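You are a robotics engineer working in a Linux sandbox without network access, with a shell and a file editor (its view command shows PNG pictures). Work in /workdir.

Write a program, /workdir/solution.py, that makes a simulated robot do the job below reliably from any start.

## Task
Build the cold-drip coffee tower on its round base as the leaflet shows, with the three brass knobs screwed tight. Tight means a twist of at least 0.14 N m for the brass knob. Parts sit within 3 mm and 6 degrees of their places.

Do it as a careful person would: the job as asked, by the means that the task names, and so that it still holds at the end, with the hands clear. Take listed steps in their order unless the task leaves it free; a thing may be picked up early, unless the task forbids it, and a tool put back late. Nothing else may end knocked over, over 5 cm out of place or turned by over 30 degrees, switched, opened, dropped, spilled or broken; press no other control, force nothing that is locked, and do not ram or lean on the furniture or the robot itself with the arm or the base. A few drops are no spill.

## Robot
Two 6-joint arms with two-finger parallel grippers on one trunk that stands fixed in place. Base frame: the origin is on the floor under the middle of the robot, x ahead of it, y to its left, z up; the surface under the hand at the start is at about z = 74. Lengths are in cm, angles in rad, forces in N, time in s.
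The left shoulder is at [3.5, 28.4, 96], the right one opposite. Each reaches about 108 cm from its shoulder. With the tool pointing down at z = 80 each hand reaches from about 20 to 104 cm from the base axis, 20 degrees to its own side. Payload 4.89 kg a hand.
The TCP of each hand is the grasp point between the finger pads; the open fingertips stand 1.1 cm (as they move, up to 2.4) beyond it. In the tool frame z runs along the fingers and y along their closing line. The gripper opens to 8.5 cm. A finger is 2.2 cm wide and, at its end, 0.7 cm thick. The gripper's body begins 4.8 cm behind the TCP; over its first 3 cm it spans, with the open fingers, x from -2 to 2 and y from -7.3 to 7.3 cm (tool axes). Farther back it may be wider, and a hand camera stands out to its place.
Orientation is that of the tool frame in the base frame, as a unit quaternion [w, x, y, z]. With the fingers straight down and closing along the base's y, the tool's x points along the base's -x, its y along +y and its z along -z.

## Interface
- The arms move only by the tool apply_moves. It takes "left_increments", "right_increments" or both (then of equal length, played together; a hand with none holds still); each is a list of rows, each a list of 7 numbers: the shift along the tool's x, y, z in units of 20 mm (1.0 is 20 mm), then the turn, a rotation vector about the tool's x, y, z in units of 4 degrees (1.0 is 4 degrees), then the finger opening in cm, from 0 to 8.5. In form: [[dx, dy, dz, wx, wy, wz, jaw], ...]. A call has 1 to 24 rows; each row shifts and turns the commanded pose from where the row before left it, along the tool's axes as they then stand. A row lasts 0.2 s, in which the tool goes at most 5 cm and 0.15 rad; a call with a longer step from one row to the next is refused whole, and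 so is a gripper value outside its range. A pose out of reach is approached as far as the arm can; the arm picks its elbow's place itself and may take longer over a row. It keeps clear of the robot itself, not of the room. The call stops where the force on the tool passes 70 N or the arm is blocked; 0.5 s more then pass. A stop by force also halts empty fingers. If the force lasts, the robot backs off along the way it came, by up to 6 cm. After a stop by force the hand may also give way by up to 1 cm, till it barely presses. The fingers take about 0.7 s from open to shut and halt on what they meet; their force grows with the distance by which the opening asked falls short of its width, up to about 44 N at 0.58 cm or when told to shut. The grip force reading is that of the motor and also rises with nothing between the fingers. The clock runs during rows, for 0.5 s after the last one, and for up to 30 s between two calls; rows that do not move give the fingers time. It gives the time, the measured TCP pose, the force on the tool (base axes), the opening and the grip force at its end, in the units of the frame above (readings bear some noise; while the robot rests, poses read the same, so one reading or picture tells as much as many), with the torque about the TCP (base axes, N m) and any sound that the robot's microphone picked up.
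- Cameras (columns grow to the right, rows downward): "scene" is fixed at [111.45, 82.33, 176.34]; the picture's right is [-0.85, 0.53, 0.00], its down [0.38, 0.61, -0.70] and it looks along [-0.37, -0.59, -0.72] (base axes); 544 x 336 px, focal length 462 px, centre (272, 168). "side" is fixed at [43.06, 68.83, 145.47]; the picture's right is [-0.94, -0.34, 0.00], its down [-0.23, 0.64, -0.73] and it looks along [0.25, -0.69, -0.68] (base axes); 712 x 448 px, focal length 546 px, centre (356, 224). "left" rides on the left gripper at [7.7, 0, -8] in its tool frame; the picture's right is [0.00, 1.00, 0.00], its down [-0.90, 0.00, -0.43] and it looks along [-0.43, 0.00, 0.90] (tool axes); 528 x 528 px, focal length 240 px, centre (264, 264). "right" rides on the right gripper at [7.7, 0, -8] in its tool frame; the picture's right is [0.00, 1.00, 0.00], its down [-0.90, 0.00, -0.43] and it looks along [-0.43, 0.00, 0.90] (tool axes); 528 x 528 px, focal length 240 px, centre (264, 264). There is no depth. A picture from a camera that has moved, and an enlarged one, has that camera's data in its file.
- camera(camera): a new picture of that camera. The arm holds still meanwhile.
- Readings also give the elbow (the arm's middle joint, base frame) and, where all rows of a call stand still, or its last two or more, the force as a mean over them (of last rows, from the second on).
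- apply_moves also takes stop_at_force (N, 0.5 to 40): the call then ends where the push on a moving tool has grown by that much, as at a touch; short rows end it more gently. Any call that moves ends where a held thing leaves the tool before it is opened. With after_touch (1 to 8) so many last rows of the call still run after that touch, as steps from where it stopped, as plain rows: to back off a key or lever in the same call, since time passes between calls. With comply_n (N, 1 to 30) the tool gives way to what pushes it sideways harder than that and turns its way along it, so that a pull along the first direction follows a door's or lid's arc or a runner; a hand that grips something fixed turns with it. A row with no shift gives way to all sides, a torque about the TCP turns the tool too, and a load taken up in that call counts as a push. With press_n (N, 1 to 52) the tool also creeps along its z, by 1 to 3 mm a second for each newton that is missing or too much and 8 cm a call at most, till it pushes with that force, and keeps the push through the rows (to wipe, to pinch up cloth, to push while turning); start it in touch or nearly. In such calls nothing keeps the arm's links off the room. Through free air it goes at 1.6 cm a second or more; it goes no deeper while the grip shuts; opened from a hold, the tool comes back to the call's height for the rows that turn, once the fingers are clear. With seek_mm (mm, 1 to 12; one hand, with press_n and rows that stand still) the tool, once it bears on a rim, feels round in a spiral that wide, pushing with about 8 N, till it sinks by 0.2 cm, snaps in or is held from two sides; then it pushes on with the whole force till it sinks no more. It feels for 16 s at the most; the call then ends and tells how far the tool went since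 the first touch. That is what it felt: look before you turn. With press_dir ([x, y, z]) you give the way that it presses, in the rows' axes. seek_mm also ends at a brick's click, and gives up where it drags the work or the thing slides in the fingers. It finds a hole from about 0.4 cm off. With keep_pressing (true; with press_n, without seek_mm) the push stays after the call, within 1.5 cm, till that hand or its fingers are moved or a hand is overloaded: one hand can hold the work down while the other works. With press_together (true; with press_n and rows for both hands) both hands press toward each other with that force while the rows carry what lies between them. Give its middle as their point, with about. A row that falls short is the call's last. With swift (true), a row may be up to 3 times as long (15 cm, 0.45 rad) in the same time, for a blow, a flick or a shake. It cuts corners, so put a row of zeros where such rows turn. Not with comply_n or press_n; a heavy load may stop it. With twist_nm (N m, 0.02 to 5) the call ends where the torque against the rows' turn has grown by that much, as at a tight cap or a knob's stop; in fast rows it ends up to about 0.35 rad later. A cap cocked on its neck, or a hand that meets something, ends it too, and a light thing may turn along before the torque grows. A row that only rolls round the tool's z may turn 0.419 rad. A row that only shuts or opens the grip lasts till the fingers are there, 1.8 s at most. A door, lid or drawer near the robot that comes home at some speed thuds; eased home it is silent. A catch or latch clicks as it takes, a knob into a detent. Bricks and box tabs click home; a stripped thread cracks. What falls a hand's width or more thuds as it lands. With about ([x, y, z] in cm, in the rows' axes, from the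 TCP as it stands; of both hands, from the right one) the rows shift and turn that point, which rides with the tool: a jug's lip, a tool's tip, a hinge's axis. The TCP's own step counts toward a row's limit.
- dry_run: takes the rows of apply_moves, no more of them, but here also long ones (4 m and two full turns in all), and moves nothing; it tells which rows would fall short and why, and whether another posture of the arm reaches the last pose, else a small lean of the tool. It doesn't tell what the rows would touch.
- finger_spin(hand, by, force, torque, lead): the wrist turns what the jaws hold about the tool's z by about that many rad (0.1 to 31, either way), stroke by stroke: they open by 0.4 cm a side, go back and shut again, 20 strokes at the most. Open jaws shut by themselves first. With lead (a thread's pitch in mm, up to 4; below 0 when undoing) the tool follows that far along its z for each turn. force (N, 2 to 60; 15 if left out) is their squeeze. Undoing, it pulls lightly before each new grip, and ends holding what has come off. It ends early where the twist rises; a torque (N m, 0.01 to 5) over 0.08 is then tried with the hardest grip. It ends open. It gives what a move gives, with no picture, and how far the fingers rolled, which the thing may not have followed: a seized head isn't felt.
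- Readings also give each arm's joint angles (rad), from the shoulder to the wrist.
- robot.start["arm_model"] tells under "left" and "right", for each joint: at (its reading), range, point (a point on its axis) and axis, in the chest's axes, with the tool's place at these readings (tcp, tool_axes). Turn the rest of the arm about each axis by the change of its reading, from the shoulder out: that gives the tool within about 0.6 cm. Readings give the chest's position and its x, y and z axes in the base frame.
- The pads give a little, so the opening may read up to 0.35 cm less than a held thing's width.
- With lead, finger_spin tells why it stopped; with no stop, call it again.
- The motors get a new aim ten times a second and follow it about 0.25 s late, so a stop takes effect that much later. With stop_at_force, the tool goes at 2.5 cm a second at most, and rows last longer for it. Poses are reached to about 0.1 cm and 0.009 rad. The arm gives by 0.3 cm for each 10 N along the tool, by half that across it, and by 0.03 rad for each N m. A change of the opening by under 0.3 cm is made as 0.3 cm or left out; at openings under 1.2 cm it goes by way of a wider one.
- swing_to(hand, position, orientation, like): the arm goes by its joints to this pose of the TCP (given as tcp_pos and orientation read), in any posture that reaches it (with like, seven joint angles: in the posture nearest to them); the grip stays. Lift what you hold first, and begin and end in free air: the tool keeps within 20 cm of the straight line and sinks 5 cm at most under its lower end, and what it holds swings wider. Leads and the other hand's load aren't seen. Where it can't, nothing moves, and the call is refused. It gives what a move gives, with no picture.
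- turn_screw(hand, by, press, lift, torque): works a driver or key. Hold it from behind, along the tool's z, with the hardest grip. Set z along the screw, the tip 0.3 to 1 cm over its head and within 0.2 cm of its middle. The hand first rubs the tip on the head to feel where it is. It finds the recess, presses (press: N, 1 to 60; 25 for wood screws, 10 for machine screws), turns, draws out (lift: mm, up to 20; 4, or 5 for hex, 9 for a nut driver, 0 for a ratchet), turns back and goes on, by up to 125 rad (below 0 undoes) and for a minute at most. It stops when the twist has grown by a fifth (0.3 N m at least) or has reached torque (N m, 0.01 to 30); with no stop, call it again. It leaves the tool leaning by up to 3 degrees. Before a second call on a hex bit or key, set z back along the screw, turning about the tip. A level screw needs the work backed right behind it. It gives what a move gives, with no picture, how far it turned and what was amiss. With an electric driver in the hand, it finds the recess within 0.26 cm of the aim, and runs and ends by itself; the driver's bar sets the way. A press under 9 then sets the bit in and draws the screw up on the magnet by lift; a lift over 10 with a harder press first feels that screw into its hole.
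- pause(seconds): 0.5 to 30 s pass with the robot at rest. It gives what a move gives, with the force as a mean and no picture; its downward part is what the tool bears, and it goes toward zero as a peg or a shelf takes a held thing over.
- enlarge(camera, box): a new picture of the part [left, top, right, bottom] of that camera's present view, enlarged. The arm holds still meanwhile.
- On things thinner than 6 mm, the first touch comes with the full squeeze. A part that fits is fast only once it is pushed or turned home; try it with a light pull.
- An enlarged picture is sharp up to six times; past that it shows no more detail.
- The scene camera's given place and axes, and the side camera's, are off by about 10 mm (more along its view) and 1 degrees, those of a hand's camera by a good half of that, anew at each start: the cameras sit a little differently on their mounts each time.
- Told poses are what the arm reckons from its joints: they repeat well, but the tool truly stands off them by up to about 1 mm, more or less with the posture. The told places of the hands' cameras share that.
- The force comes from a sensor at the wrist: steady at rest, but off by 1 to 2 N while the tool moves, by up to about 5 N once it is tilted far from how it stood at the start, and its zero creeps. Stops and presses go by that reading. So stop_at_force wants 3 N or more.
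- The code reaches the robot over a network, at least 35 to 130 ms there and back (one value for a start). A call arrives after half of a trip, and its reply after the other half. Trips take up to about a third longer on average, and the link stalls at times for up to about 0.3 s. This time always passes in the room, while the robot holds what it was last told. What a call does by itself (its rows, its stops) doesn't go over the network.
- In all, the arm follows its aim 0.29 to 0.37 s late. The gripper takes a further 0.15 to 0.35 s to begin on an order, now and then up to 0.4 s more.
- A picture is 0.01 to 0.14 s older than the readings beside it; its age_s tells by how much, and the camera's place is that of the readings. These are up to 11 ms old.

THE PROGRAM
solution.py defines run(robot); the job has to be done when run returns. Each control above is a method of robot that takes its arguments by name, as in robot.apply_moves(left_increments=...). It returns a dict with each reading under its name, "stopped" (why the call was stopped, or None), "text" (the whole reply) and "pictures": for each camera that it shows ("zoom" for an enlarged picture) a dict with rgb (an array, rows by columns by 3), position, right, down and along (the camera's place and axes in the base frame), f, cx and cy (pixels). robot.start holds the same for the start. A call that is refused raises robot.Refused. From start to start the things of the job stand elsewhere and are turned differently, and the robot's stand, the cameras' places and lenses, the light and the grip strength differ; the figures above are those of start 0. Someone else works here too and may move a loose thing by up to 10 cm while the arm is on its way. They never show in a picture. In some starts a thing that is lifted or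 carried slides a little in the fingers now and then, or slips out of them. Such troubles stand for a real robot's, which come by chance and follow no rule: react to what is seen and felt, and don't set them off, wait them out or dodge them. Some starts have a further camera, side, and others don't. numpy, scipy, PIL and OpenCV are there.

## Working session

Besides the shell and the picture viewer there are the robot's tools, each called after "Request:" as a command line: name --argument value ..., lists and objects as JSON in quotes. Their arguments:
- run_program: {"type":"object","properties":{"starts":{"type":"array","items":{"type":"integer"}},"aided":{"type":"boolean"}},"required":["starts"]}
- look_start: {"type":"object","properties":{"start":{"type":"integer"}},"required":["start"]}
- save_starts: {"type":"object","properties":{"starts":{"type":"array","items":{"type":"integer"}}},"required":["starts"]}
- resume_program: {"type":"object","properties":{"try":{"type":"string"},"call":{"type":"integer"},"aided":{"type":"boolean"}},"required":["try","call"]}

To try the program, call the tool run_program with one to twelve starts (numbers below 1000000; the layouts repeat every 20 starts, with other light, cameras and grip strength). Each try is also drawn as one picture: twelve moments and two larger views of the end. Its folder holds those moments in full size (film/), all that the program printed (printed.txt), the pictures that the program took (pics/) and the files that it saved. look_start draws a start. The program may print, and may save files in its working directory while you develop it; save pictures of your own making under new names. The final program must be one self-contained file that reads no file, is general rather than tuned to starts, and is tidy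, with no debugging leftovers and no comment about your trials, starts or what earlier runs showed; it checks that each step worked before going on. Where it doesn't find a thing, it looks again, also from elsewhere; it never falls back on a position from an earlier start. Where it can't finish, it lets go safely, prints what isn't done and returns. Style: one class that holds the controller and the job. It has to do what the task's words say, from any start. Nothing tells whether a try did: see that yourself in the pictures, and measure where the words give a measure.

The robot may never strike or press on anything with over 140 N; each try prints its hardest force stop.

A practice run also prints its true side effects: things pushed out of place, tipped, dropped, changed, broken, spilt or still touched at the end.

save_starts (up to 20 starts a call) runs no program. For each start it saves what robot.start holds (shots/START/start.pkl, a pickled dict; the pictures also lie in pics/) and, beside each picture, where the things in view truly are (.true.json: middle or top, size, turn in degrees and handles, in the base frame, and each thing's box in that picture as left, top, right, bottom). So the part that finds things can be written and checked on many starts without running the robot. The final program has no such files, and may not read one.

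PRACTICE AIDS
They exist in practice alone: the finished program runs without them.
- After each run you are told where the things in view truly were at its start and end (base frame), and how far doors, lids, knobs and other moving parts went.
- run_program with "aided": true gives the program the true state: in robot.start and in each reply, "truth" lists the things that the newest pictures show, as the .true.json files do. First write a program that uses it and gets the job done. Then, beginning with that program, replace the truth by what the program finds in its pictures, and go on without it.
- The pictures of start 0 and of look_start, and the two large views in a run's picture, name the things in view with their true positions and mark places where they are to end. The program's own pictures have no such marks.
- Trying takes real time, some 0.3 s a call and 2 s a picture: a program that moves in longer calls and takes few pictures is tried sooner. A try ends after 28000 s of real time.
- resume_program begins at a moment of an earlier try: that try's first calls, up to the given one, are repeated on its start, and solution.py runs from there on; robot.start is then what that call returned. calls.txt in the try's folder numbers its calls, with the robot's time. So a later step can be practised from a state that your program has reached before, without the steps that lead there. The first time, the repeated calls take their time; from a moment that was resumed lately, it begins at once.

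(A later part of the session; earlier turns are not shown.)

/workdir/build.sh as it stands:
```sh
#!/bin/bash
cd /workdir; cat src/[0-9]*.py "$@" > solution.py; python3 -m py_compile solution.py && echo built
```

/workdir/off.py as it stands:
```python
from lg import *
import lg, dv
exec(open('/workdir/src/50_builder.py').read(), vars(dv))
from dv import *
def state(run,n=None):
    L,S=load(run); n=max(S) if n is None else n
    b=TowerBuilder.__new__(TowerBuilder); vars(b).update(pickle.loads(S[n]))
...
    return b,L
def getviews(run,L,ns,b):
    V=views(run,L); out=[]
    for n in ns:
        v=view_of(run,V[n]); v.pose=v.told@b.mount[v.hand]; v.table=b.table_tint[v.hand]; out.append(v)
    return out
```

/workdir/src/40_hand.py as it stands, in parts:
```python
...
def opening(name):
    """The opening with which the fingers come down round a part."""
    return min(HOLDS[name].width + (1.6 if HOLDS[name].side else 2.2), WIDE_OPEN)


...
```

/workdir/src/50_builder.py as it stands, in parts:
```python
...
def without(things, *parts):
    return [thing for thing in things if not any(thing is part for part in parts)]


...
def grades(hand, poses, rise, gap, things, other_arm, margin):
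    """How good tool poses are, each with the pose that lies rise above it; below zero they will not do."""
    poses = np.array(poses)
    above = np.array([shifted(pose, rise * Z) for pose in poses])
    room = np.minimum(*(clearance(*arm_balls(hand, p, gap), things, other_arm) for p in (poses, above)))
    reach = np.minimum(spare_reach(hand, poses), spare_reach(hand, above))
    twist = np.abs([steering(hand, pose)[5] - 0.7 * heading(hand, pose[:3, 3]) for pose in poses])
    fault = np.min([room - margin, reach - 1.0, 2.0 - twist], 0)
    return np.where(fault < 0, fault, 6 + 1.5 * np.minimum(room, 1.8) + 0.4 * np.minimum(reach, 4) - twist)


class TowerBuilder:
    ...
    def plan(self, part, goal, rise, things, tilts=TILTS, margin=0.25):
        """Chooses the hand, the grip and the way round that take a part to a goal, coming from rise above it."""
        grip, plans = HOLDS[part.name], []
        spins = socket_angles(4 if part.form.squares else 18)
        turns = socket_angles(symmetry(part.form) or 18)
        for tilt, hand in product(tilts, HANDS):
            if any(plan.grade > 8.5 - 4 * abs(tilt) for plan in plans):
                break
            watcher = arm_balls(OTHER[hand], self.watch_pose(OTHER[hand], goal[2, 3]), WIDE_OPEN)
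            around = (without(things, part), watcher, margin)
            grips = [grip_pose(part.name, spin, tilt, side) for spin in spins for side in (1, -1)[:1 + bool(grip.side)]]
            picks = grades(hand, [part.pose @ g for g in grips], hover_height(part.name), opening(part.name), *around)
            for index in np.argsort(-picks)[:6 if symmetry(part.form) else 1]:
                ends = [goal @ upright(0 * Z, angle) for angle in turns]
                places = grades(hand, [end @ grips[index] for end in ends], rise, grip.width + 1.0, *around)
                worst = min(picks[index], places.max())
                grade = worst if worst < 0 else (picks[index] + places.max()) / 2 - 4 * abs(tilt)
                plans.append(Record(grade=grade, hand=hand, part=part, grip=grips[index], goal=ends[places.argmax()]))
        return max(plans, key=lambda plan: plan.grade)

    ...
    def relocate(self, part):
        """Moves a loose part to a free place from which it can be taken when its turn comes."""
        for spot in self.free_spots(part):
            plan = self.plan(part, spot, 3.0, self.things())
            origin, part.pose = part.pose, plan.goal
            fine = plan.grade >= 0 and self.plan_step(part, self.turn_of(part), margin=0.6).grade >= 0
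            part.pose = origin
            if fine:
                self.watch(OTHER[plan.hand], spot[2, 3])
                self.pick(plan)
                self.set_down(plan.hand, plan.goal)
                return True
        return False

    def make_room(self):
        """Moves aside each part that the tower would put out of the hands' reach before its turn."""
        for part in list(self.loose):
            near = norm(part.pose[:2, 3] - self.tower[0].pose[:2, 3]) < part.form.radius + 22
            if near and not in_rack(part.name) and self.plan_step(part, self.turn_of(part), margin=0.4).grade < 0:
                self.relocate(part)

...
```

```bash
            for c in ('scene', 'left', 'right'): self.robot.camera(camera=c)
            raise SystemError('halt')
        TowerBuilder.recover(self)
    def steps_left(self):
        return TowerBuilder.steps_left(self)
'''+s[b:]
s=s.replace("self.save(); TowerBuilder.do(self, step)","self.save()\n        if len(self.tower) > LAST: raise SystemError('last')\n        TowerBuilder.do(self, step)")
s=s.replace("self.height_over_seat(","self.over_seat(")
s=s.replace("if self.held[hand]: print('      over seat","if self.held[hand] and self.held[hand].name == self.steps_left()[0].name: print('      over seat")
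s=s.replace("""        if self.held[hand]: print('      release over seat %.2f' % self.over_seat(hand, STEPS[len(self.tower) - 1]))
""","")
s=s.replace("def slim(v):","""    def let_go(self, hand):
        if self.held[hand].name == self.steps_left()[0].name: print('      release over seat %.2f' % self.over_seat(hand, self.steps_left()[0]))
        TowerBuilder.let_go(self, hand)
def slim(v):
    if isinstance(v, dict): return {k: slim(x) for k, x in v.items()}
    if isinstance(v, np.ndarray) and v.size > 9999: return v.astype(bool)""")
s=s.replace("TERSE = False;","HALT = True;")
a=s.index("            for p in b.things(): p.form"); b=s.index("    except Exception")
s=s[:a]+"""            b.lost = getattr(b, 'lost', []); b.clutter = None if b.clutter is None else b.clutter.astype(np.float32)
            for p in b.things() + b.lost + [p for p in b.held.values() if p]: p.form = SHAPES[p.name]
            RESUME(b)
        b.build()
    except SystemError as e: print('ended:', e); _print('ended:', e)
"""+s[b:]
s=s.replace("def run(robot):","def RESUME(b): pass\ndef run(robot):")
open(p,'w').write(s)
p='/workdir/off.py'; s=open(p).read()
s=s.replace("    for p in b.things(): p.form=SHAPES[p.name]\n","    b.lost=getattr(b,'lost',[])\n    for p in b.things()+b.lost+[p for p in b.held.values() if p]: p.form=SHAPES[p.name]\n    if getattr(b,'clutter',None) is not None: b.clutter=b.clutter.astype(np.float32)\n")
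open(p,'w').write(s)
E
cat > /tmp/t.py <<'E'
import sys; sys.path.insert(0,'/workdir')
from off import *
for s in range(260,270):
    run=f'014_start{s}'; b,L=state(run); vs=getviews(run,L,[3,5,7,9,11,13],b); g=b.whole_table(); b.clutter=clutter_map(vs,g)
    t=time.time(); blocks,parts=rack_parts(vs,g); t1=time.time()
    old=[p for p in b.loose if in_rack(p.name)]
    sh=[(round(r[0][0],2)) for r in [sightings_of(vs,n,g,TABLE,3) for n in ('middle shelf','top shelf')]]
    print(s,'rack %.2f'%parts[0].trust,[round(min([norm(p.pose[:3,3]-o.pose[:3,3]) for o in old if o.name==p.name] or [9]),1) for p in parts],sh,'%.1f %.1f'%(t1-t,time.time()-t1))
    b.loose=without(b.loose,*old)+parts; b.rack=blocks; out=[]; t=time.time()
    for p in b.loose:
        for i in [i for i,st in enumerate(STEPS) if st.name==p.name][-(3 if p.name=='knob' else 1):]:
            pl=b.plan_step(p,i,0.4); tilt=round(np.degrees(np.arccos(-pl.grip[2,2])))
            if pl.grade<0 or tilt>0: out.append(f'{p.name}{p.pose[:2,3].round()} {pl.hand[0]} t{tilt} g{pl.grade:.1f}')
    print('    ',out,'%.1f'%(time.time()-t))
E
python3 /tmp/t.py
```

```text
260 rack 0.67 [np.float64(0.0), np.float64(0.0), np.float64(0.0), np.float64(0.0), np.float64(0.0), np.float64(0.0), np.float64(0.1)] [np.float64(0.63), np.float64(0.54)] 5.0 5.3
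     ['coaster[86.  7.] l t16 g8.1', 'knob[56. -1.] l t8 g8.7', 'knob[56. -1.] l t8 g8.6', 'knob[56. -1.] l t8 g8.3', 'knob[ 59. -11.] l t8 g8.6', 'knob[ 59. -11.] l t8 g8.6', 'knob[ 59. -11.] l t8 g8.3', 'knob[77. 12.] l t8 g8.5', 'knob[77. 12.] l t8 g8.5', 'knob[77. 12.] l t8 g8.2', 'short post[55. 19.] l t8 g8.7', 'short post[57. 24.] l t8 g8.7', 'short post[60. 30.] l t8 g8.8', 'valve stem[64. 33.] l t16 g8.5'] 1.6
261 rack 0.60 [np.float64(0.0), np.float64(0.0), np.float64(0.0), np.float64(0.6), np.float64(0.0), np.float64(0.0), 9] [np.float64(0.59), np.float64(0.7)] 4.1 4.1
     ['coaster[84.  6.] l t16 g8.1', 'knob[78. -6.] r t8 g-2.7', 'knob[78. -6.] r t8 g-2.7', 'knob[78. -6.] r t8 g-2.7', 'knob[68. 13.] l t8 g8.5', 'knob[68. 13.] l t8 g8.5', 'knob[68. 13.] l t8 g8.5', 'knob[84. -5.] r t8 g-1.4', 'knob[84. -5.] r t8 g-1.4', 'knob[84. -5.] r t8 g-1.4', 'valve stem[62. 37.] l t8 g9.2'] 1.0
262 rack 0.61 [np.float64(0.0), np.float64(0.0), np.float64(0.0), np.float64(0.1), np.float64(0.0), np.float64(0.0), np.float64(0.9)] [np.float64(0.74), np.float64(0.5)] 5.3 5.5
     ['flask lid[ 77. -30.] r t8 g8.3', 'coaster[85. -1.] l t16 g8.1', 'knob[48. 31.] l t8 g8.5', 'knob[48. 31.] l t8 g8.5', 'knob[48. 31.] l t8 g8.5', 'flask[ 68. -34.] r t8 g9.7', 'knob[81. 16.] l t8 g-3.1', 'knob[81. 16.] l t8 g-3.1', 'knob[81. 16.] l t8 g-3.1', 'knob[88. 10.] l t8 g-1.7', 'knob[88. 10.] l t8 g-1.7', 'knob[88. 10.] l t8 g-1.7'] 1.5
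263 rack 0.55 [np.float64(0.0), np.float64(0.0), np.float64(0.0), np.float64(0.0), np.float64(0.0), np.float64(0.0), np.float64(0.2)] [np.float64(0.55), np.float64(0.51)] 5.4 5.4
     ['coaster[92.  8.] l t16 g8.1', 'knob[ 58. -11.] l t8 g8.6', 'knob[ 58. -11.] l t8 g8.7', 'knob[ 58. -11.] l t8 g8.4', 'knob[55.  6.] l t8 g8.1', 'knob[55.  6.] l t8 g8.1', 'knob[55.  6.] r t8 g8.5', 'knob[ 63. -16.] r t8 g8.6', 'knob[ 63. -16.] r t8 g8.7', 'knob[ 63. -16.] r t8 g8.7', 'short post[57. 14.] l t8 g9.0', 'short post[56. 20.] l t8 g9.0', 'short post[55. 26.] l t8 g8.7', 'valve stem[58. 31.] l t16 g8.7'] 1.5
264 rack 0.58 [np.float64(0.0), np.float64(0.0), np.float64(0.0), np.float64(0.0), np.float64(0.0), np.float64(0.0), np.float64(0.1)] [np.float64(0.51), np.float64(0.51)] 4.5 5.9
     ['coaster[69. 32.] l t16 g7.8', 'flask lid[ 69. -32.] l t16 g7.7', 'shower disk[ 81. -26.] r t8 g8.4', 'basket[ 60. -12.] r t8 g8.2', 'knob[54. 15.] l t8 g8.7', 'knob[54. 15.] l t8 g8.7', 'knob[54. 15.] l t8 g8.7', 'knob[72. -3.] l t8 g-4.2', 'knob[72. -3.] r t8 g8.7', 'knob[72. -3.] r t8 g-1.0', 'flask[ 67. -18.] r t16 g8.6', 'brew cylinder[ 82. -35.] r t8 g9.4', 'knob[76. 32.] l t8 g8.4', 'knob[76. 32.] l t8 g8.4', 'knob[76. 32.] l t8 g8.4'] 1.7
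265 rack 0.73 [np.float64(0.0), np.float64(0.0), np.float64(0.0), np.float64(0.0), np.float64(0.0), np.float64(0.0), np.float64(0.1)] [np.float64(0.73), np.float64(0.51)] 4.3 5.1
     ['knob[45.  1.] l t8 g8.5', 'knob[45.  1.] l t8 g8.5', 'knob[45.  1.] l t8 g8.4', 'knob[46. 10.] r t8 g8.1', 'knob[46. 10.] r t8 g8.1', 'knob[46. 10.] r t8 g8.1', 'coaster[82. -6.] l t16 g8.1', 'knob[ 56. -19.] r t8 g8.7', 'knob[ 56. -19.] r t8 g8.7', 'knob[ 56. -19.] r t8 g8.7'] 1.4
266 rack 0.54 [np.float64(0.0), np.float64(0.0), np.float64(0.0), np.float64(0.0), np.float64(0.0), np.float64(0.0), np.float64(0.1)] [np.float64(0.49), np.float64(0.6)] 4.7 5.8
     ['knob[ 51. -14.] l t8 g8.3', 'knob[ 51. -14.] r t8 g8.7', 'knob[ 51. -14.] r t8 g8.6', 'coaster[ 85. -17.] r t16 g8.0', 'knob[ 79. -32.] r t8 g8.5', 'knob[ 79. -32.] r t8 g8.5', 'knob[ 79. -32.] r t8 g8.5', 'knob[ 55. -11.] l t8 g8.3', 'knob[ 55. -11.] r t8 g8.7', 'knob[ 55. -11.] r t8 g8.6', 'long post[65.  3.] l t8 g8.3', 'long post[66.  9.] l t8 g8.3', 'long post[66. 15.] l t8 g8.2', 'short post[59.  3.] l t8 g8.3', 'short post[60.  9.] l t8 g8.3', 'short post[60. 15.] l t8 g8.1', 'valve stem[63. 19.] l t24 g7.9'] 2.0
267 rack 0.66 [np.float64(0.0), np.float64(0.0), np.float64(0.0), np.float64(0.0), np.float64(0.0), np.float64(0.5), np.float64(0.2)] [np.float64(0.56), np.float64(0.55)] 5.2 5.3
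     ['knob[61.  5.] l t8 g8.1', 'knob[61.  5.] l t8 g8.1', 'knob[61.  5.] l t8 g8.1', 'knob[55.  6.] l t8 g8.7', 'knob[55.  6.] l t8 g8.7', 'knob[55.  6.] l t8 g8.6', 'flask lid[ 69. -13.] r t16 g8.1', 'coaster[94. 19.] l t16 g7.2', 'knob[ 76. -15.] r t8 g8.5', 'knob[ 76. -15.] r t8 g8.6', 'knob[ 76. -15.] r t8 g-0.2', 'flask[ 64. -23.] r t8 g9.5', 'valve stem[61. 36.] l t16 g8.9'] 1.6
268 rack 0.64 [np.float64(0.0), np.float64(0.0), np.float64(0.0), np.float64(0.0), np.float64(0.0), np.float64(0.0), np.float64(0.1)] [np.float64(0.56), np.float64(0.7)] 4.6 5.6
     ['flask lid[ 74. -45.] r t8 g8.5', 'knob[ 55. -10.] l t8 g8.6', 'knob[ 55. -10.] l t8 g8.7', 'knob[ 55. -10.] r t8 g8.7', 'knob[58. -2.] l t8 g8.6', 'knob[58. -2.] l t8 g8.7', 'knob[58. -2.] r t8 g8.7', 'knob[ 88. -12.] r t8 g-0.7', 'knob[ 88. -12.] r t8 g-0.7', 'knob[ 88. -12.] r t8 g-0.7', 'short post[69. 18.] l t16 g8.2', 'short post[67. 24.] l t16 g8.2', 'short post[65. 30.] l t16 g7.5', 'valve stem[67. 35.] l t24 g8.1'] 1.8
269 rack 0.64 [np.float64(0.0), np.float64(0.0), np.float64(0.0), np.float64(0.0), np.float64(0.0), np.float64(0.0), np.float64(0.1)] [np.float64(0.66), np.float64(0.48)] 5.0 6.3
     ['flask lid[ 55. -37.] l t8 g8.5', 'coaster[87. -7.] l t16 g7.8', 'knob[54.  9.] l t8 g8.6', 'knob[54.  9.] l t8 g8.6', 'knob[54.  9.] l t8 g8.6', 'knob[80. -4.] r t8 g8.3', 'knob[80. -4.] r t8 g8.5', 'knob[80. -4.] r t8 g8.5', 'knob[88.  4.] r t8 g-0.7', 'knob[88.  4.] r t8 g-0.7', 'knob[88.  4.] r t8 g-0.7'] 1.4
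```

```bash
cd /workdir; python3 - <<'E'
p='src/50_builder.py'; s=open(p).read()
s=s.replace("np.where(fault < 0, fault, 6 + 1.5","np.where(fault < 0, fault, 12 + 1.5")
s=s.replace("plan.grade > 8.5 - 4 * abs(tilt)","plan.grade > 14.5 - 10 * abs(tilt)").replace("/ 2 - 4 * abs(tilt)","/ 2 - 10 * abs(tilt)")
s=s.replace("around = (without(things, part), watcher, margin)","around = (without(things, part), watcher)")
s=s.replace("opening(part.name), *around)","opening(part.name), *around, margin)").replace("grip.width + 1.0, *around)","grip.width + 1.0, *around, 0.15)")
s=s.replace("margin=0.4).grade < 0","margin=0.7).grade < 0").replace("margin=0.6).grade >= 0","margin=1.0).grade >= 0")
open(p,'w').write(s)
E
sed -i 's/^    t=time.time(); blocks,parts=rack_parts(vs,g); t1=time.time()/    blocks,parts=rack_parts(vs,g)/; /sh=\[/d; /rack %.2f/d; s/b.plan_step(p,i,0.4)/b.plan_step(p,i,0.25)/; s/print(.    .,out/print(s,out/' /tmp/t.py; python3 /tmp/t.py
```

```text
260 ['knob[77. 12.] l t8 g13.4', 'short post[55. 19.] l t8 g13.8', 'short post[57. 24.] l t8 g13.9', 'short post[60. 30.] l t8 g13.9', 'valve stem[64. 33.] l t16 g12.9'] 0.7
261 ['knob[78. -6.] r t8 g-2.6', 'knob[78. -6.] r t8 g-2.6', 'knob[78. -6.] r t8 g-2.6', 'knob[84. -5.] r t8 g-1.3', 'knob[84. -5.] r t8 g-1.3', 'knob[84. -5.] r t8 g-1.3', 'valve stem[62. 37.] l t8 g14.4'] 1.2
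262 ['flask lid[ 77. -30.] r t8 g13.4', 'flask[ 68. -34.] r t8 g14.9', 'knob[81. 16.] l t8 g-2.9', 'knob[81. 16.] l t8 g-2.9', 'knob[81. 16.] l t8 g-2.9', 'knob[88. 10.] l t8 g-1.5', 'knob[88. 10.] l t8 g-1.5', 'knob[88. 10.] l t8 g-1.5'] 1.3
263 ['coaster[92.  8.] l t8 g13.7', 'short post[57. 14.] l t8 g14.2', 'short post[56. 20.] l t8 g14.2', 'short post[55. 26.] l t8 g13.9', 'valve stem[58. 31.] l t16 g13.0'] 1.2
264 ['flask lid[ 69. -32.] l t16 g12.0', 'shower disk[ 81. -26.] r t8 g13.6', 'basket[ 60. -12.] r t8 g13.4', 'knob[72. -3.] l t8 g-4.0', 'knob[72. -3.] r t8 g-1.0', 'flask[ 67. -18.] r t16 g12.9', 'brew cylinder[ 82. -35.] r t8 g14.6'] 1.2
265 [] 0.9
266 ['long post[65.  3.] l t8 g13.5', 'long post[66.  9.] l t8 g13.4', 'long post[66. 15.] l t8 g13.4', 'short post[59.  3.] l t8 g13.5', 'short post[60.  9.] l t8 g13.5', 'short post[60. 15.] l t8 g13.2', 'valve stem[63. 19.] l t24 g11.4'] 1.4
267 ['flask lid[ 69. -13.] r t16 g12.4', 'knob[ 76. -15.] r t8 g-0.2', 'flask[ 64. -23.] r t8 g14.6', 'valve stem[61. 36.] l t16 g13.2'] 1.2
268 ['flask lid[ 74. -45.] r t8 g13.7', 'knob[ 55. -10.] l t8 g13.7', 'knob[58. -2.] l t8 g13.7', 'knob[ 88. -12.] r t8 g-0.6', 'knob[ 88. -12.] r t8 g-0.6', 'knob[ 88. -12.] r t8 g-0.6', 'short post[69. 18.] l t16 g12.5', 'short post[67. 24.] l t16 g12.5', 'short post[65. 30.] l t16 g11.8', 'valve stem[67. 35.] l t24 g11.6'] 1.6
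269 ['flask lid[ 55. -37.] l t8 g13.7', 'knob[80. -4.] r t8 g13.4', 'knob[88.  4.] r t8 g-0.7', 'knob[88.  4.] r t8 g-0.7', 'knob[88.  4.] r t8 g-0.7'] 1.3
```

```bash
cd /workdir; ./build.sh dev.py
```

```text
built
```

Request:
run_program --starts '[288,290,291,292,293,294]'

```text
start 288: the program ran to its end; ended at 1558 s after 776 calls; force stops 0; side effects: dt lid is still touched; picture: runs/015_start288/film.png
truly, at the start (base frame, cm): tower base middle [76.6, -5.2, 75.2], turned -94.0 degrees; long post middle [70.9, 31.8, 83.2], turned -72.0 degrees; long post middle [72.8, 26.1, 83.2], turned -72.0 degrees; long post middle [74.6, 20.4, 83.2], turned -72.0 degrees; short post middle [65.2, 29.9, 82.4], turned -72.0 degrees; short post middle [67.1, 24.2, 82.4], turned -72.0 degrees; short post middle [68.9, 18.5, 82.4], turned -72.0 degrees; middle shelf middle [90.8, 15.6, 76.1], turned 48.0 degrees; top shelf middle [78.5, -34.2, 76.1], turned -63.0 degrees; cork coaster middle [88.3, 10.2, 74.6], turned -175.0 degrees; drip carafe middle [63.1, -18.6, 77.6], turned -102.0 degrees; funnel lid middle [51.9, -37.4, 74.9], turned 133.0 degrees; brew cylinder middle [61.8, -26.6, 78.3], turned -14.0 degrees; coffee basket middle [53.6, -17.2, 77.3], turned -165.0 degrees; shower disk middle [59.5, -51.4, 74.8], turned 139.0 degrees; water flask middle [60.7, -37.6, 79.0], turned 179.0 degrees
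truly, at the end (base frame, cm): tower base middle [76.6, -5.2, 75.2], turned -94.0 degrees; long post middle [82.8, -5.6, 82.6], turned -95.0 degrees; long post middle [73.1, -10.3, 82.6], turned 56.0 degrees; long post middle [73.9, 0.4, 82.6], turned -63.0 degrees; short post middle [80.1, -0.1, 95.7], turned 52.0 degrees; short post middle [79.3, -10.8, 95.7], turned -68.0 degrees; short post middle [70.4, -4.8, 95.7], turned -8.0 degrees; middle shelf middle [76.6, -5.2, 89.6], turned -34.0 degrees; top shelf middle [76.6, -5.2, 100.5], turned -34.0 degrees; cork coaster middle [76.7, -5.2, 76.6], turned -168.0 degrees; drip carafe middle [76.7, -5.1, 80.8], turned -126.0 degrees; funnel lid middle [76.7, -5.1, 84.7], turned 109.0 degrees; brew cylinder middle [76.6, -5.3, 91.0], turned -19.0 degrees; coffee basket middle [76.5, -5.2, 93.1], turned -167.0 degrees; shower disk middle [76.5, -5.2, 96.6], turned 156.0 degrees; water flask middle [76.7, -5.3, 104.0], turned -165.0 degrees
                                                                                                          ~^^^^^^^^^^^^^^^^
KeyError: 'right_tcp_pos'

start 290: the program ran to its end; ended at 548 s after 320 calls; force stops 0; side effects: dt short0 is still touched; picture: runs/015_start290/film.png
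truly, at the start (base frame, cm): tower base middle [61.1, -7.7, 75.2], turned -80.0 degrees; long post middle [56.2, 23.8, 83.2], turned -99.0 degrees; long post middle [55.3, 17.9, 83.2], turned -99.0 degrees; long post middle [54.4, 11.9, 83.2], turned -99.0 degrees; short post middle [50.3, 24.7, 82.4], turned -99.0 degrees; short post middle [49.4, 18.8, 82.4], turned -99.0 degrees; short post middle [48.5, 12.8, 82.4], turned -99.0 degrees; middle shelf middle [74.7, 13.6, 75.9], turned -168.0 degrees; top shelf middle [80.3, -27.1, 76.3], turned -72.0 degrees; cork coaster middle [82.7, -7.4, 74.6], turned -153.0 degrees; drip carafe middle [57.6, -25.4, 77.6], turned -81.0 degrees; funnel lid middle [48.9, -24.0, 74.9], turned 99.0 degrees; brew cylinder middle [66.7, -33.7, 78.3], turned -82.0 degrees; coffee basket middle [74.6, -44.0, 77.3], turned 110.0 degrees; shower disk middle [49.9, -43.5, 74.8], turned -155.0 degrees; water flask middle [61.6, -62.9, 79.0], turned 36.0 degrees
truly, at the end (base frame, cm): tower base middle [61.1, -7.7, 75.2], turned -80.0 degrees; long post middle [59.0, -13.5, 82.6], turned 160.0 degrees; long post middle [57.1, -3.0, 82.6], turned -50.0 degrees; long post middle [67.2, -6.6, 82.6], turned 10.0 degrees; short post middle [50.3, 24.7, 86.4], turned -99.0 degrees; short post middle [55.0, -8.8, 95.7], turned 10.0 degrees; short post middle [63.2, -1.8, 95.7], turned -110.0 degrees; middle shelf middle [61.1, -7.7, 89.6], turned 160.0 degrees; top shelf middle [80.3, -27.1, 76.3], turned -72.0 degrees; cork coaster middle [61.1, -7.7, 76.6], turned -163.0 degrees; drip carafe middle [61.2, -7.7, 80.8], turned -72.0 degrees; funnel lid middle [61.3, -7.7, 84.7], turned 111.0 degrees; brew cylinder middle [61.1,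 -7.6, 91.0], turned -55.0 degrees; coffee basket middle [61.1, -7.5, 93.1], turned 140.0 degrees; shower disk middle [61.1, -7.5, 96.6], turned -125.0 degrees; water flask middle [61.6, -62.9, 79.0], turned 36.0 degrees
                                                                                                          ~^^^^^^^^^^^^^^^^
KeyError: 'right_tcp_pos'

start 291: the program ran to its end; ended at 258 s after 155 calls; force stops 0; side effects: dt long2 is still touched; picture: runs/015_start291/film.png
truly, at the start (base frame, cm): tower base middle [68.8, -0.2, 75.2], turned 94.0 degrees; long post middle [53.9, 27.6, 83.2], turned -83.0 degrees; long post middle [54.6, 21.6, 83.2], turned -83.0 degrees; long post middle [55.3, 15.6, 83.2], turned -83.0 degrees; short post middle [48.0, 26.9, 82.4], turned -83.0 degrees; short post middle [48.7, 20.9, 82.4], turned -83.0 degrees; short post middle [49.4, 14.9, 82.4], turned -83.0 degrees; middle shelf middle [76.2, 30.5, 76.0], turned -90.0 degrees; top shelf middle [87.0, -27.9, 75.9], turned 163.0 degrees; cork coaster middle [85.9, 17.3, 74.6], turned 109.0 degrees; drip carafe middle [71.2, -13.9, 77.6], turned -175.0 degrees; funnel lid middle [51.0, -20.4, 74.9], turned 166.0 degrees; brew cylinder middle [72.7, -51.8, 78.3], turned -71.0 degrees; coffee basket middle [55.3, -10.2, 77.3], turned -43.0 degrees; shower disk middle [63.4, -45.3, 74.8], turned 51.0 degrees; water flask middle [61.7, -30.2, 79.0], turned 79.0 degrees
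truly, at the end (base frame, cm): tower base middle [68.8, -0.2, 75.2], turned 94.0 degrees; long post middle [53.9, 27.6, 83.2], turned -83.0 degrees; long post middle [54.6, 21.6, 83.2], turned -83.0 degrees; long post middle [71.8, 5.6, 84.8], turned 64.0 degrees; short post middle [48.0, 26.9, 82.4], turned -83.0 degrees; short post middle [48.7, 20.9, 82.4], turned -83.0 degrees; short post middle [49.4, 14.9, 82.4], turned -83.0 degrees; middle shelf middle [76.2, 30.5, 76.0], turned -90.0 degrees; top shelf middle [87.0, -27.9, 75.9], turned 163.0 degrees; cork coaster middle [68.9, -0.3, 76.6], turned 113.0 degrees; drip carafe middle [68.9, -0.2, 80.8], turned -172.0 degrees; funnel lid middle [68.9, -0.2, 84.7], turned 169.0 degrees; brew cylinder middle [72.7, -51.8, 78.3], turned -71.0 degrees; coffee basket middle [55.3, -10.2, 77.3], turned -43.0 degrees; shower disk middle [63.4, -45.3, 74.8], turned 51.0 degrees; water flask middle [61.7, -30.2, 79.0], turned 79.0 degrees
                                                                                                          ~^^^^^^^^^^^^^^^^
KeyError: 'right_tcp_pos'

start 292: the program ran to its end; ended at 515 s after 312 calls; force stops 0; side effects: dt short0 is still touched; picture: runs/015_start292/film.png
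truly, at the start (base frame, cm): tower base middle [68.5, -3.8, 75.2], turned -93.0 degrees; long post middle [59.8, 31.3, 83.2], turned -98.0 degrees; long post middle [59.0, 25.3, 83.2], turned -98.0 degrees; long post middle [58.2, 19.4, 83.2], turned -98.0 degrees; short post middle [53.9, 32.1, 82.4], turned -98.0 degrees; short post middle [53.1, 26.1, 82.4], turned -98.0 degrees; short post middle [52.2, 20.2, 82.4], turned -98.0 degrees; middle shelf middle [81.7, 16.1, 76.1], turned -2.0 degrees; top shelf middle [73.5, -28.3, 76.3], turned -31.0 degrees; cork coaster middle [85.5, -2.3, 74.6], turned -16.0 degrees; drip carafe middle [84.8, -11.6, 77.6], turned 168.0 degrees; funnel lid middle [50.7, -14.8, 74.9], turned 91.0 degrees; brew cylinder middle [56.4, -25.2, 78.3], turned 171.0 degrees; coffee basket middle [60.7, -43.1, 77.3], turned 35.0 degrees; shower disk middle [52.5, -35.0, 74.8], turned -101.0 degrees; water flask middle [69.2, -47.3, 79.0], turned -22.0 degrees
truly, at the end (base frame, cm): tower base middle [68.5, -3.8, 75.2], turned -93.0 degrees; long post middle [74.7, -4.2, 82.6], turned -93.0 degrees; long post middle [65.1, -9.0, 82.6], turned -33.0 degrees; long post middle [65.7, 1.7, 82.6], turned -63.0 degrees; short post middle [53.9, 32.1, 86.5], turned -98.0 degrees; short post middle [62.3, -3.5, 95.7], turned -3.0 degrees; short post middle [71.9, 1.4, 95.7], turned 57.0 degrees; middle shelf middle [68.5, -3.8, 89.6], turned -33.0 degrees; top shelf middle [73.5, -28.3, 76.3], turned -31.0 degrees; cork coaster middle [68.6, -3.8, 76.6], turned -39.0 degrees; drip carafe middle [68.6, -3.8, 80.8], turned 165.0 degrees; funnel lid middle [68.6, -3.8, 84.7], turned 108.0 degrees; brew cylinder middle [68.5, -3.9, 91.0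], turned 167.0 degrees; coffee basket middle [68.6, -3.9, 93.1], turned 51.0 degrees; shower disk middle [68.7, -3.9, 96.6], turned -85.0 degrees; water flask middle [69.2, -47.3, 79.0], turned -22.0 degrees
                                                                                                          ~^^^^^^^^^^^^^^^^
KeyError: 'right_tcp_pos'

start 293: the program ran to its end; ended at 1255 s after 630 calls; force stops 0; side effects: dt lid is still touched; picture: runs/015_start293/film.png
truly, at the start (base frame, cm): tower base middle [58.4, 4.1, 75.2], turned -98.0 degrees; long post middle [58.0, 33.7, 83.2], turned -91.0 degrees; long post middle [57.9, 27.7, 83.2], turned -91.0 degrees; long post middle [57.8, 21.7, 83.2], turned -91.0 degrees; short post middle [52.0, 33.8, 82.4], turned -91.0 degrees; short post middle [51.9, 27.8, 82.4], turned -91.0 degrees; short post middle [51.8, 21.8, 82.4], turned -91.0 degrees; middle shelf middle [77.2, 28.1, 76.0], turned 152.0 degrees; top shelf middle [80.0, -13.2, 76.3], turned -94.0 degrees; cork coaster middle [85.3, 5.7, 74.6], turned -28.0 degrees; drip carafe middle [59.3, -11.5, 77.6], turned -80.0 degrees; funnel lid middle [45.1, -19.8, 74.9], turned 170.0 degrees; brew cylinder middle [61.8, -30.2, 78.3], turned -117.0 degrees; coffee basket middle [53.5, -22.2, 77.3], turned -65.0 degrees; shower disk middle [50.9, -34.3, 74.8], turned -153.0 degrees; water flask middle [70.0, -36.2, 79.0], turned 5.0 degrees
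truly, at the end (base frame, cm): tower base middle [58.4, 4.1, 75.2], turned -98.0 degrees; long post middle [64.6, 3.3, 82.6], turned -98.0 degrees; long post middle [54.6, -0.8, 82.6], turned 52.0 degrees; long post middle [56.1, 9.9, 82.6], turned -67.0 degrees; short post middle [62.2, 9.0, 95.7], turned 48.0 degrees; short post middle [60.7, -1.6, 95.7], turned -72.0 degrees; short post middle [52.3, 5.0, 95.7], turned -12.0 degrees; middle shelf middle [58.4, 4.1, 89.6], turned 142.0 degrees; top shelf middle [58.4, 4.1, 100.5], turned -38.0 degrees; cork coaster middle [58.5, 4.1, 76.6], turned -36.0 degrees; drip carafe middle [58.4, 4.3, 80.8], turned -68.0 degrees; funnel lid middle [58.4, 4.3, 84.7], turned -178.0 degrees; brew cylinder middle [58.3, 4.1, 91.0], turned -89.0 degrees; coffee basket middle [58.2, 4.1, 93.1], turned -53.0 degrees; shower disk middle [58.1, 4.1, 96.6], turned -121.0 degrees; water flask middle [58.3, 4.1, 104.0], turned 36.0 degrees
                                                                                                          ~^^^^^^^^^^^^^^^^
KeyError: 'right_tcp_pos'

start 294: the program ran to its end; ended at 475 s after 290 calls; force stops 0; side effects: dt short1 is still touched; picture: runs/015_start294/film.png
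truly, at the start (base frame, cm): tower base middle [67.9, -16.2, 75.2], turned -94.0 degrees; long post middle [56.8, 22.1, 83.2], turned -90.0 degrees; long post middle [56.8, 16.1, 83.2], turned -90.0 degrees; long post middle [56.8, 10.1, 83.2], turned -90.0 degrees; short post middle [50.8, 22.1, 82.4], turned -90.0 degrees; short post middle [50.8, 16.1, 82.4], turned -90.0 degrees; short post middle [50.8, 10.1, 82.4], turned -90.0 degrees; middle shelf middle [75.3, 19.0, 76.3], turned -68.0 degrees; top shelf middle [79.8, -38.7, 75.9], turned -1.0 degrees; cork coaster middle [85.5, -18.1, 74.6], turned -169.0 degrees; drip carafe middle [58.3, -30.8, 77.6], turned 125.0 degrees; funnel lid middle [52.0, -19.8, 74.9], turned 155.0 degrees; brew cylinder middle [70.2, -57.6, 78.3], turned 78.0 degrees; coffee basket middle [49.2, -28.0, 77.3], turned -86.0 degrees; shower disk middle [49.5, -42.7, 74.8], turned -127.0 degrees; water flask middle [62.9, -44.0, 79.0], turned -100.0 degrees
truly, at the end (base frame, cm): tower base middle [67.9, -16.2, 75.2], turned -94.0 degrees; long post middle [74.1, -16.7, 82.6], turned -95.0 degrees; long post middle [64.5, -21.3, 82.6], turned 56.0 degrees; long post middle [65.2, -10.6, 82.6], turned -64.0 degrees; short post middle [50.8, 22.1, 82.4], turned -90.0 degrees; short post middle [50.8, 16.1, 86.4], turned -90.0 degrees; short post middle [61.7, -15.8, 95.7], turned -4.0 degrees; middle shelf middle [68.0, -16.2, 89.6], turned -94.0 degrees; top shelf middle [79.8, -38.7, 75.9], turned -1.0 degrees; cork coaster middle [68.0, -16.2, 76.6], turned -174.0 degrees; drip carafe middle [68.0, -16.2, 80.8], turned 142.0 degrees; funnel lid middle [68.1, -16.2, 84.7], turned -148.0 degrees; brew cylinder middle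 [68.0, -16.2, 91.0], turned 93.0 degrees; coffee basket middle [68.1, -16.2, 93.1], turned -90.0 degrees; shower disk middle [68.1, -16.2, 96.6], turned -111.0 degrees; water flask middle [62.9, -44.0, 79.0], turned -100.0 degrees
                                                                                                          ~^^^^^^^^^^^^^^^^
KeyError: 'right_tcp_pos'
```

```bash
cd /workdir; for s in 288 290 291 292 293 294; do echo "=== $s"; grep -E "^Trouble|^calls" runs/015_start$s/log.txt | cut -c1-200; grep CHECK runs/015_start$s/log.txt | sed 's/   CHECK //' | tr -s ' ' | tr '\n' ';'; echo; done; grep -B14 "^Trouble" runs/015_start291/log.txt | cut -c1-170; grep -B8 "^Trouble" runs/015_start290/log.txt | cut -c1-170
```

```text
=== 288
Trouble: the flask lid would not go into its seat.
calls 776 real 2371 s cpu 91
coaster q0.93 mm[-0.44 -0.53 0.78] lean 0.4;carafe q0.76 mm[-0.05 -0.71 0.8 ] lean 0.4;funnel q0.71 mm[-0.35 -0.09 -0.57] lean 0.6;long post q0.87 mm[ 0.43 -0.35 0.4 ] lean 0.1;long post q0.89 mm[0.05 0.15 0.31] lean 0.3;long post q0.87 mm[0.54 0.85 0.96] lean 0.4;middle shelf q0.88 mm[-0.52 -0.12 0.27] lean 0.3;brew cylinder q0.69 mm[-0.68 0.33 1.1 ] lean 0.1;basket q0.81 mm[-0.19 -1.16 0.38] lean 0.2;shower disk q0.90 mm[-0.01 0.4 1.06] lean 0.5;short post q0.84 mm[0.23 0.31 0.23] lean 0.5;short post q0.83 mm[0.24 0.58 0.57] lean 0.3;short post q0.76 mm[ 0.37 -0.76 0.58] lean 0.5;top shelf q0.92 mm[-0.13 -0.45 0.63] lean 0.1;knob q0.85 mm[-0.05 0.72 0.2 ] lean 0.4;knob q0.81 mm[ 0.16 -0.26 0.62] lean 0.5;knob q0.92 mm[0.54 0.07 0.56] lean 0.1;flask q0.64 mm[ 0.31 1.16 -1.49] lean 0.4;valve stem q0.44 mm[ 3.29 -0.17 0.33] lean 0.3;
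=== 290
Trouble: the funnel was not where it had been seen.
Trouble: there is no clear way for the left hand.
calls 320 real 581 s cpu 49
coaster q0.94 mm[ 0.02 -0.91 0.65] lean 0.5;carafe q0.79 mm[ 0.34 -0.61 0.55] lean 0.4;funnel q0.70 mm[0.22 0.56 0.05] lean 0.5;long post q0.90 mm[ 0.21 -0.27 0.33] lean 0.2;long post q0.90 mm[-0.07 -0.31 0.61] lean 0.1;long post q0.94 mm[1.78 0.13 0.57] lean 0.9;middle shelf q0.92 mm[-0.05 -0.2 0.32] lean 0.0;brew cylinder q0.73 mm[0.18 0.82 0.9 ] lean 0.1;basket q0.84 mm[0.63 0.84 0.27] lean 0.2;shower disk q0.91 mm[-0.25 0.03 0.9 ] lean 0.3;short post q0.88 mm[-0.29 0.23 -0.68] lean 0.2;short post q0.89 mm[-0.29 -0.15 0.36] lean 0.1;
=== 291
Trouble: the long post would not go into its seat.
calls 155 real 286 s cpu 34
coaster q0.92 mm[-0.35 -0.66 0.65] lean 0.3;carafe q0.75 mm[-0.17 -0.55 0.59] lean 0.5;funnel q0.76 mm[ 0.1 -0.31 -0.26] lean 0.7;
=== 292
Trouble: there is no clear way for the left hand.
calls 312 real 569 s cpu 49
coaster q0.97 mm[0.7 0.07 0.4 ] lean 0.1;carafe q0.85 mm[0.45 0.12 0.68] lean 0.2;funnel q0.82 mm[ 0.52 -0.22 -0. ] lean 0.7;long post q0.89 mm[0. 0.49 0.57] lean 0.4;long post q0.91 mm[-0.26 -0.46 0.38] lean 0.2;long post q0.93 mm[ 0.04 -0.18 1.02] lean 0.3;middle shelf q0.95 mm[ 0.18 -0.29 0.37] lean 0.0;brew cylinder q0.74 mm[ 0.47 -0.3 0.81] lean 0.0;basket q0.85 mm[ 0.94 -0.22 -0.15] lean 0.1;shower disk q0.92 mm[ 0.34 -0.03 0.69] lean 0.3;short post q0.82 mm[ 0.53 -0.19 -0.71] lean 0.1;short post q0.92 mm[0.13 0.18 0.35] lean 0.1;
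=== 293
Trouble: the funnel was not where it had been seen.
Trouble: the flask lid would not go into its seat.
calls 630 real 1978 s cpu 89
coaster q0.95 mm[-0.44 -0.18 0.37] lean 0.2;carafe q0.81 mm[-0.36 -0.82 0.48] lean 1.0;funnel q0.72 mm[ 0.33 -0.39 -1.37] lean 0.7;long post q0.85 mm[ 0.02 -0.31 0.15] lean 0.1;long post q0.93 mm[-0.26 -0.41 0.26] lean 0.2;long post q0.90 mm[0.21 0.33 0.52] lean 0.3;middle shelf q0.95 mm[-0.38 -0.02 0.56] lean 0.2;brew cylinder q0.75 mm[-0.36 0.72 0.68] lean 0.2;basket q0.87 mm[-0.01 0.65 0.04] lean 0.3;shower disk q0.90 mm[ 0.22 -0.01 0.83] lean 0.5;short post q0.90 mm[-0.6 -0.03 -0.27] lean 0.2;short post q0.89 mm[ 0.26 0.17 -0.15] lean 0.2;short post q0.80 mm[ 0.38 -0.52 0.35] lean 0.5;top shelf q0.87 mm[-0.27 -0.09 -0.3 ] lean 0.3;knob q0.91 mm[-0.15 0.26 0.12] lean 0.2;knob q0.91 mm[0.06 0.26 0. ] lean 0.1;knob q0.89 mm[0. 0.09 0.33] lean 0.1;flask q0.60 mm[-0.99 0.33 -0.29] lean 0.3;valve stem q0.73 mm[-0.21 0.05 -1.64] lean 0.1;
=== 294
Trouble: there is no clear way for the left hand.
calls 290 real 525 s cpu 48
coaster q0.93 mm[-0.43 -0.41 0.56] lean 0.4;carafe q0.81 mm[-0.21 -0.45 0.68] lean 0.1;funnel q0.75 mm[-0.3 -0.39 -0.31] lean 0.3;long post q0.85 mm[0.53 0.14 0.49] lean 0.2;long post q0.86 mm[-0.64 0.5 0.48] lean 0.4;long post q0.92 mm[-0.06 0.5 0.95] lean 0.4;middle shelf q0.96 mm[-0.47 0.18 0.14] lean 0.1;brew cylinder q0.69 mm[-0.21 -0.77 0.83] lean 0.1;basket q0.83 mm[ 0.04 -0.12 -0.01] lean 0.1;shower disk q0.90 mm[ 0.07 -0.04 0.89] lean 0.4;short post q0.88 mm[0.19 0.21 0.13] lean 0.2;
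      fit base [138] q0.68 d[ 1.3   0.05 -0.33] r[ 0. -0.  0.]
      fit long post [137, 138] q0.60 d[-0.49 -0.38 -0.12] r[-0.3  0.1 -0. ]
   #141 apply_ {'stop_at_force': 5.0} z89.53 F[0.0, -0.1, 0.4] gap2.00 stopped in row 11  
      over seat 1.29
      fit base [143] q0.96 d[-0.06 -0.16 -0.02] r[-0.  -0.  -0.1]
      fit base [144] q0.70 d[ 1.32  0.15 -0.29] r[ 0. -0.  0.]
      fit long post [143, 144] q0.61 d[-0.62 -1.54 -0.43] r[-0.6  0.3 -0. ]
   #147 apply_ {'stop_at_force': 5.0} z89.52 F[0.0, -0.3, 0.5] gap2.00 stopped in row 12  
      over seat 1.24
      fit base [149] q0.96 d[-0.1  -0.09 -0.02] r[-0. -0. -0.]
      fit base [150] q0.70 d[ 1.46  0.19 -0.22] r[ 0. -0.  0.]
      fit long post [149, 150] q0.62 d[-0.18  0.11 -0.11] r[ 0. -0. -0.]
   #153 apply_ {'stop_at_force': 5.0} z89.51 F[0.3, -0.6, 0.3] gap2.00 stopped in row 11  
      over seat 1.22
Trouble: the long post would not go into its seat.
      release over seat 0.12
      fit base [75] q0.89 d[-0.07  0.12  0.03] r[-0.  -0.   0.1]
      fit base [76] q0.80 d[-0.02 -0.77  0.24] r[-0.  0.  0.]
      fit carafe [75, 76] q0.79 d[ 0.37 -0.41  0.58] r[-0.3  0.3 -0. ]
      fit carafe [75] q0.82 d[ 0.8  -0.07  0.01] r[-0.  0. -0.]
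   CHECK carafe q0.79 mm[ 0.34 -0.61  0.55] lean 0.4
== funnel #76 t147 right grade 15.2 pick [ 48.9 -24.   76.9] lean [ 0. -0.] yaw 20 goal [61.2 -7.7 83.8] yaw 30
      fit funnel [78] q0.08 d[-0.17  0.4  -0.  ] r[-0.  0.  0.]
Trouble: the funnel was not where it had been seen.
--
      fit middle shelf [310] q0.93 d[ 0.33 -0.34  0.32] r[-0. -0. -0.]
      fit short post [309, 310] q0.89 d[ 0.17 -0.01  0.37] r[ 0.1 -0.  -0.4]
      fit short post [309] q0.91 d[ 0.48 -0.05  0.  ] r[ 0.   0.  -0.5]
   CHECK short post q0.89 mm[-0.29 -0.15  0.36] lean 0.1
== short post #310 t528 left grade 15.4 pick [50.3 24.6 86.3] lean [0. 0.] yaw -99 goal [ 65.1 -12.4  89.2] yaw -50
      fit short post [313] q0.91 d[0.45 0.27 0.  ] r[0. 0. 0.]
      fit short post [316] q0.92 d[-0.01 -0.72  0.  ] r[0.  0.  0.1]
      gap 2.00 F[0.1, -0.1, 0.6]
Trouble: there is no clear way for the left hand.
```

```bash
cd /workdir; sed -n '/^== knob/,$p' runs/015_start293/log.txt | grep -v "fit top shelf" | cut -c1-210 | awk '/^== knob/{k++} k<2||/^==|CHECK|finger/||f{print} /^== flask #/{f=1}' | head -90
```

```text
== knob #361 t602 left grade 15.2 pick [42.8 -4.2 76.7] lean [-0.  0.] yaw -40 goal [ 52.3   5.  101.2] yaw -28
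      fit knob [363] q0.92 d[0.53 0.76 0.  ] r[ 0. -0.  0.]
      fit knob [366] q0.94 d[0.49 0.13 0.  ] r[-0. -0.  0.]
      gap 2.04 F[-0.9, 0.4, -0.2]
      fit knob [371, 372] q0.94 d[-0.01  0.82  0.15] r[ 0.  0. -0.]
      fit knob [374, 375] q0.97 d[-0.02  0.32  0.17] r[ 0.  0. -0.]
   #377 apply_ {'stop_at_force': 5.0} z104.55 F[-0.4, 0.6, 0.9] gap2.04 stopped in row 14  
      over seat 0.63
   #392 apply_ {'twist_nm': 0.1} z104.07 F[-0.7, 0.2, -0.1] gap2.08 stopped in row 15  stopped in row 15 (left hand): the torque grew by the amount asked; the commanded pose is now the measured one
   #395 finger {'hand': 'left', 'by': 12.0, 'force': 15.0, 'torque': 0.2, 'lead': 1.0} z104.04 F[-0.4, 0.3, -0.2] gap3.16 the twist at the w fingers rolled: 0.105 | strokes: 2 | stopped: the twist at the wrist 
      release over seat 0.13
      fit knob [398, 399] q0.91 d[-0.01  0.84  0.13] r[ 0.2 -0.   0. ]
      fit knob [398] q0.93 d[ 0.17  0.76 -0.  ] r[ 0. -0. -0.]
   CHECK knob q0.91 mm[-0.15  0.26  0.12] lean 0.2
== knob #399 t715 left grade 15.1 pick [43.7 11.9 76.7] lean [-0. -0.] yaw -20 goal [ 60.6  -1.5 101.2] yaw -29
   #433 finger {'hand': 'left', 'by': 12.0, 'force': 15.0, 'torque': 0.2, 'lead': 1.0} z103.99 F[-0.8, 0.9, 0.0] gap3.24 the twist at the w fingers rolled: 0.559 | strokes: 2 | stopped: the twist at the wrist r
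   CHECK knob q0.91 mm[0.06 0.26 0.  ] lean 0.1
== knob #437 t830 left grade 13.3 pick [45.   6.5 76.9] lean [-0. -8.] yaw -40 goal [ 62.3   9.1 101.2] yaw -29
   #486 finger {'hand': 'left', 'by': 12.0, 'force': 15.0, 'torque': 0.2, 'lead': 1.0} z104.18 F[-0.8, 1.1, 0.2] gap3.24 the twist at the w fingers rolled: 0.559 | strokes: 2 | stopped: the twist at the wrist r
   CHECK knob q0.89 mm[0.   0.09 0.33] lean 0.1
== flask #491 t1034 right grade 16.2 pick [ 70.1 -36.2  83.3] lean [-0.  0.] yaw -0 goal [58.3  4.3 99.2] yaw 31
      fit flask [493] q0.55 d[-0.07  0.08  0.01] r[ 0. -0.  0.]
      fit flask [496] q0.45 d[0.08 0.09 0.01] r[0. 0. 0.]
      gap 5.76 F[-0.5, 0.4, 0.1]
      fit flask [502, 503] q0.53 d[-0.84 -0.05 -0.22] r[ 0.2  0.  -0. ]
      fit flask [505, 506] q0.53 d[-0.23  0.52  0.19] r[ 0.2 -0.  -0. ]
   #508 apply_ {'stop_at_force': 5.0} z110.11 F[-0.8, -0.4, 0.3] gap5.76 stopped in row 14  
      over seat 1.62
   #509 apply_ {'press_n': 12.0} z110.09 F[-0.7, 1.2, 10.0] gap5.76  
      fit flask [511, 512] q0.57 d[-0.07 -0.19  1.33] r[-0.1 -0.3  0. ]
      fit flask [514, 515] q0.55 d[ 0.08 -0.51  0.05] r[-0.2 -0.2  0. ]
   #517 apply_ {'stop_at_force': 5.0} z110.12 F[-0.2, -0.3, 0.1] gap5.76 stopped in row 13  
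      over seat 1.77
      fit flask [519, 520] q0.54 d[-0.06  0.01 -0.27] r[-0.  0.  0.]
   #523 apply_ {'stop_at_force': 5.0} z108.32 F[-1.1, -0.5, -0.7] gap5.76 stopped in row 24  
      over seat -0.06
   #524 apply_ {'press_n': 12.0} z108.30 F[-1.5, -1.2, 9.4] gap5.76  
      release over seat -0.08
      fit flask [527, 528] q0.60 d[ 0.93 -0.25 -0.28] r[-0.1 -0.3 -0. ]
      fit flask [527] q0.64 d[ 0.14 -0.29  0.  ] r[-0.  0. -0.]
   CHECK flask q0.60 mm[-0.99  0.33 -0.29] lean 0.3
== valve stem #529 t1097 left grade 15.9 pick [55.1 38.  87.7] lean [0. 0.] yaw -11 goal [58.4  4.2 99.9] yaw -29
      fit valve stem [531] q0.46 d[-0.24 -0.07 -0.  ] r[ 0. -0. -0.]
      fit valve stem [534] q0.52 d[0.03 0.06 0.  ] r[ 0. -0.  0.]
      gap 1.16 F[-0.6, 1.1, 0.4]
      fit flask [540] q0.70 d[0.34 1.21 0.01] r[-0. -0.  0.]
      fit flask [541] q0.59 d[ 0.22 -1.57 -0.92] r[ 0. -0.  0.]
      fit valve stem [540, 541] q0.81 d[-0.15  0.57 -0.43] r[0.1 0.2 0. ]
      over seat 4.43
      fit flask [544] q0.74 d[-0.31  0.18 -0.  ] r[-0.  0. -0.]
      fit flask [545] q0.58 d[ 0.88  0.57 -1.17] r[ 0.  0. -0.]
      fit valve stem [544, 545] q0.85 d[-0.32  0.29  1.56] r[ 0.2  0.5 -0. ]
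      over seat -0.36
   #549 apply_ {'press_n': 12.0} z112.60 F[-1.4, 1.6, 11.5] gap1.16  
      release over seat -0.37
      fit flask [552] q0.73 d[-0.37  0.41 -0.01] r[-0.  0. -0.]
      fit flask [553] q0.61 d[ 1.17  0.67 -1.26] r[ 0. -0.  0.]
      fit valve stem [552, 553] q0.73 d[-0.17  0.33 -1.65] r[-0.   0.1  0. ]
      fit valve stem [552] q0.74 d[-0.35  0.56 -0.  ] r[-0. -0. -0.]
   CHECK valve stem q0.73 mm[-0.21  0.05 -1.64] lean 0.1
== flask lid #554 t1143 right grade 15.3 pick [ 56.1 -44.9  76.9] lean [0. 0.] yaw -0 goal [ 58.3   4.3 108.4] yaw 31
      fit flask lid [556] q0.94 d[ 0.11 -0.14  0.  ] r[-0. -0. -0.]
      fit flask lid [559] q0.90 d[-0.    0.01 -0.  ] r[-0. -0. -0.]
      gap 5.80 F[0.0, -0.4, 0.0]
      fit flask [565] q0.69 d[ 0.06 -1.68  0.01] r[ 0. -0.  0.]
      fit flask [566] q0.70 d[ 0.57  3.19 -1.62] r[-0. -0.  0.]
      fit flask lid [565, 566] q0.80 d[-0.87  0.2   0.47] r[-0.7  1.3 -0. ]
      fit flask [568] q0.64 d[ 0.22 -0.03  0.01] r[ 0. -0.  0.]
      fit flask [569] q0.71 d[ 0.37  3.2  -1.58] r[ 0. -0.  0.]
      fit flask lid [568, 569] q0.85 d[ 0.22 -0.05  0.34] r[-0.3  0.5  0. ]
   #572 apply_ {'stop_at_force': 5.0} z111.95 F[-0.3, 0.0, 0.9] gap5.80 stopped in row 12  
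      over seat 0.71
   #573 apply_ {'press_n': 12.0} z111.62 F[1.6, -0.6, 11.0] gap5.80  
      fit flask [575] q0.70 d[-1.12 -0.12  0.01] r[-0.  0. -0.]
      fit flask [576] q0.70 d[ 0.41  3.23 -1.57] r[-0. -0.  0.]
      fit flask lid [575, 576] q0.52 d[1.02 0.7  0.23] r[-0.2  0.4  0. ]
      fit flask [578] q0.69 d[-0.48 -0.07  0.01] r[-0.  0. -0.]
      fit flask [579] q0.69 d[ 0.92  3.28 -1.58] r[ 0.  0. -0.]
      fit flask lid [578, 579] q0.57 d[ 0.22  0.11 -0.25] r[ 0.  -0.1 -0. ]
   #582 apply_ {'stop_at_force': 5.0} z111.83 F[0.5, 0.2, -0.1] gap5.80 stopped in row 14  
      over seat 0.59
   #583 apply_ {'press_n': 12.0} z111.72 F[0.7, 0.4, 11.3] gap5.80  
      fit flask [585] q0.70 d[-0.09 -0.31  0.01] r[-0.  0. -0.]
      fit flask [586] q0.69 d[ 0.36  3.44 -1.49] r[-0. -0.  0.]
      fit flask lid [585, 586] q0.53 d[ 0.61  0.21 -0.09] r[ 0.  -0.1 -0. ]
      fit flask [588] q0.72 d[0.03 0.19 0.01] r[-0.  0. -0.]
      fit flask [589] q0.69 d[ 0.48  3.14 -1.62] r[-0. -0.  0.]
      fit flask lid [588, 589] q0.60 d[ 0.61  0.4  -0.1 ] r[ 0.2 -0.4 -0. ]
   #593 apply_ {'stop_at_force': 5.0} z111.82 F[0.3, -0.9, 0.8] gap5.80 stopped in row 13  
      over seat 0.55
```

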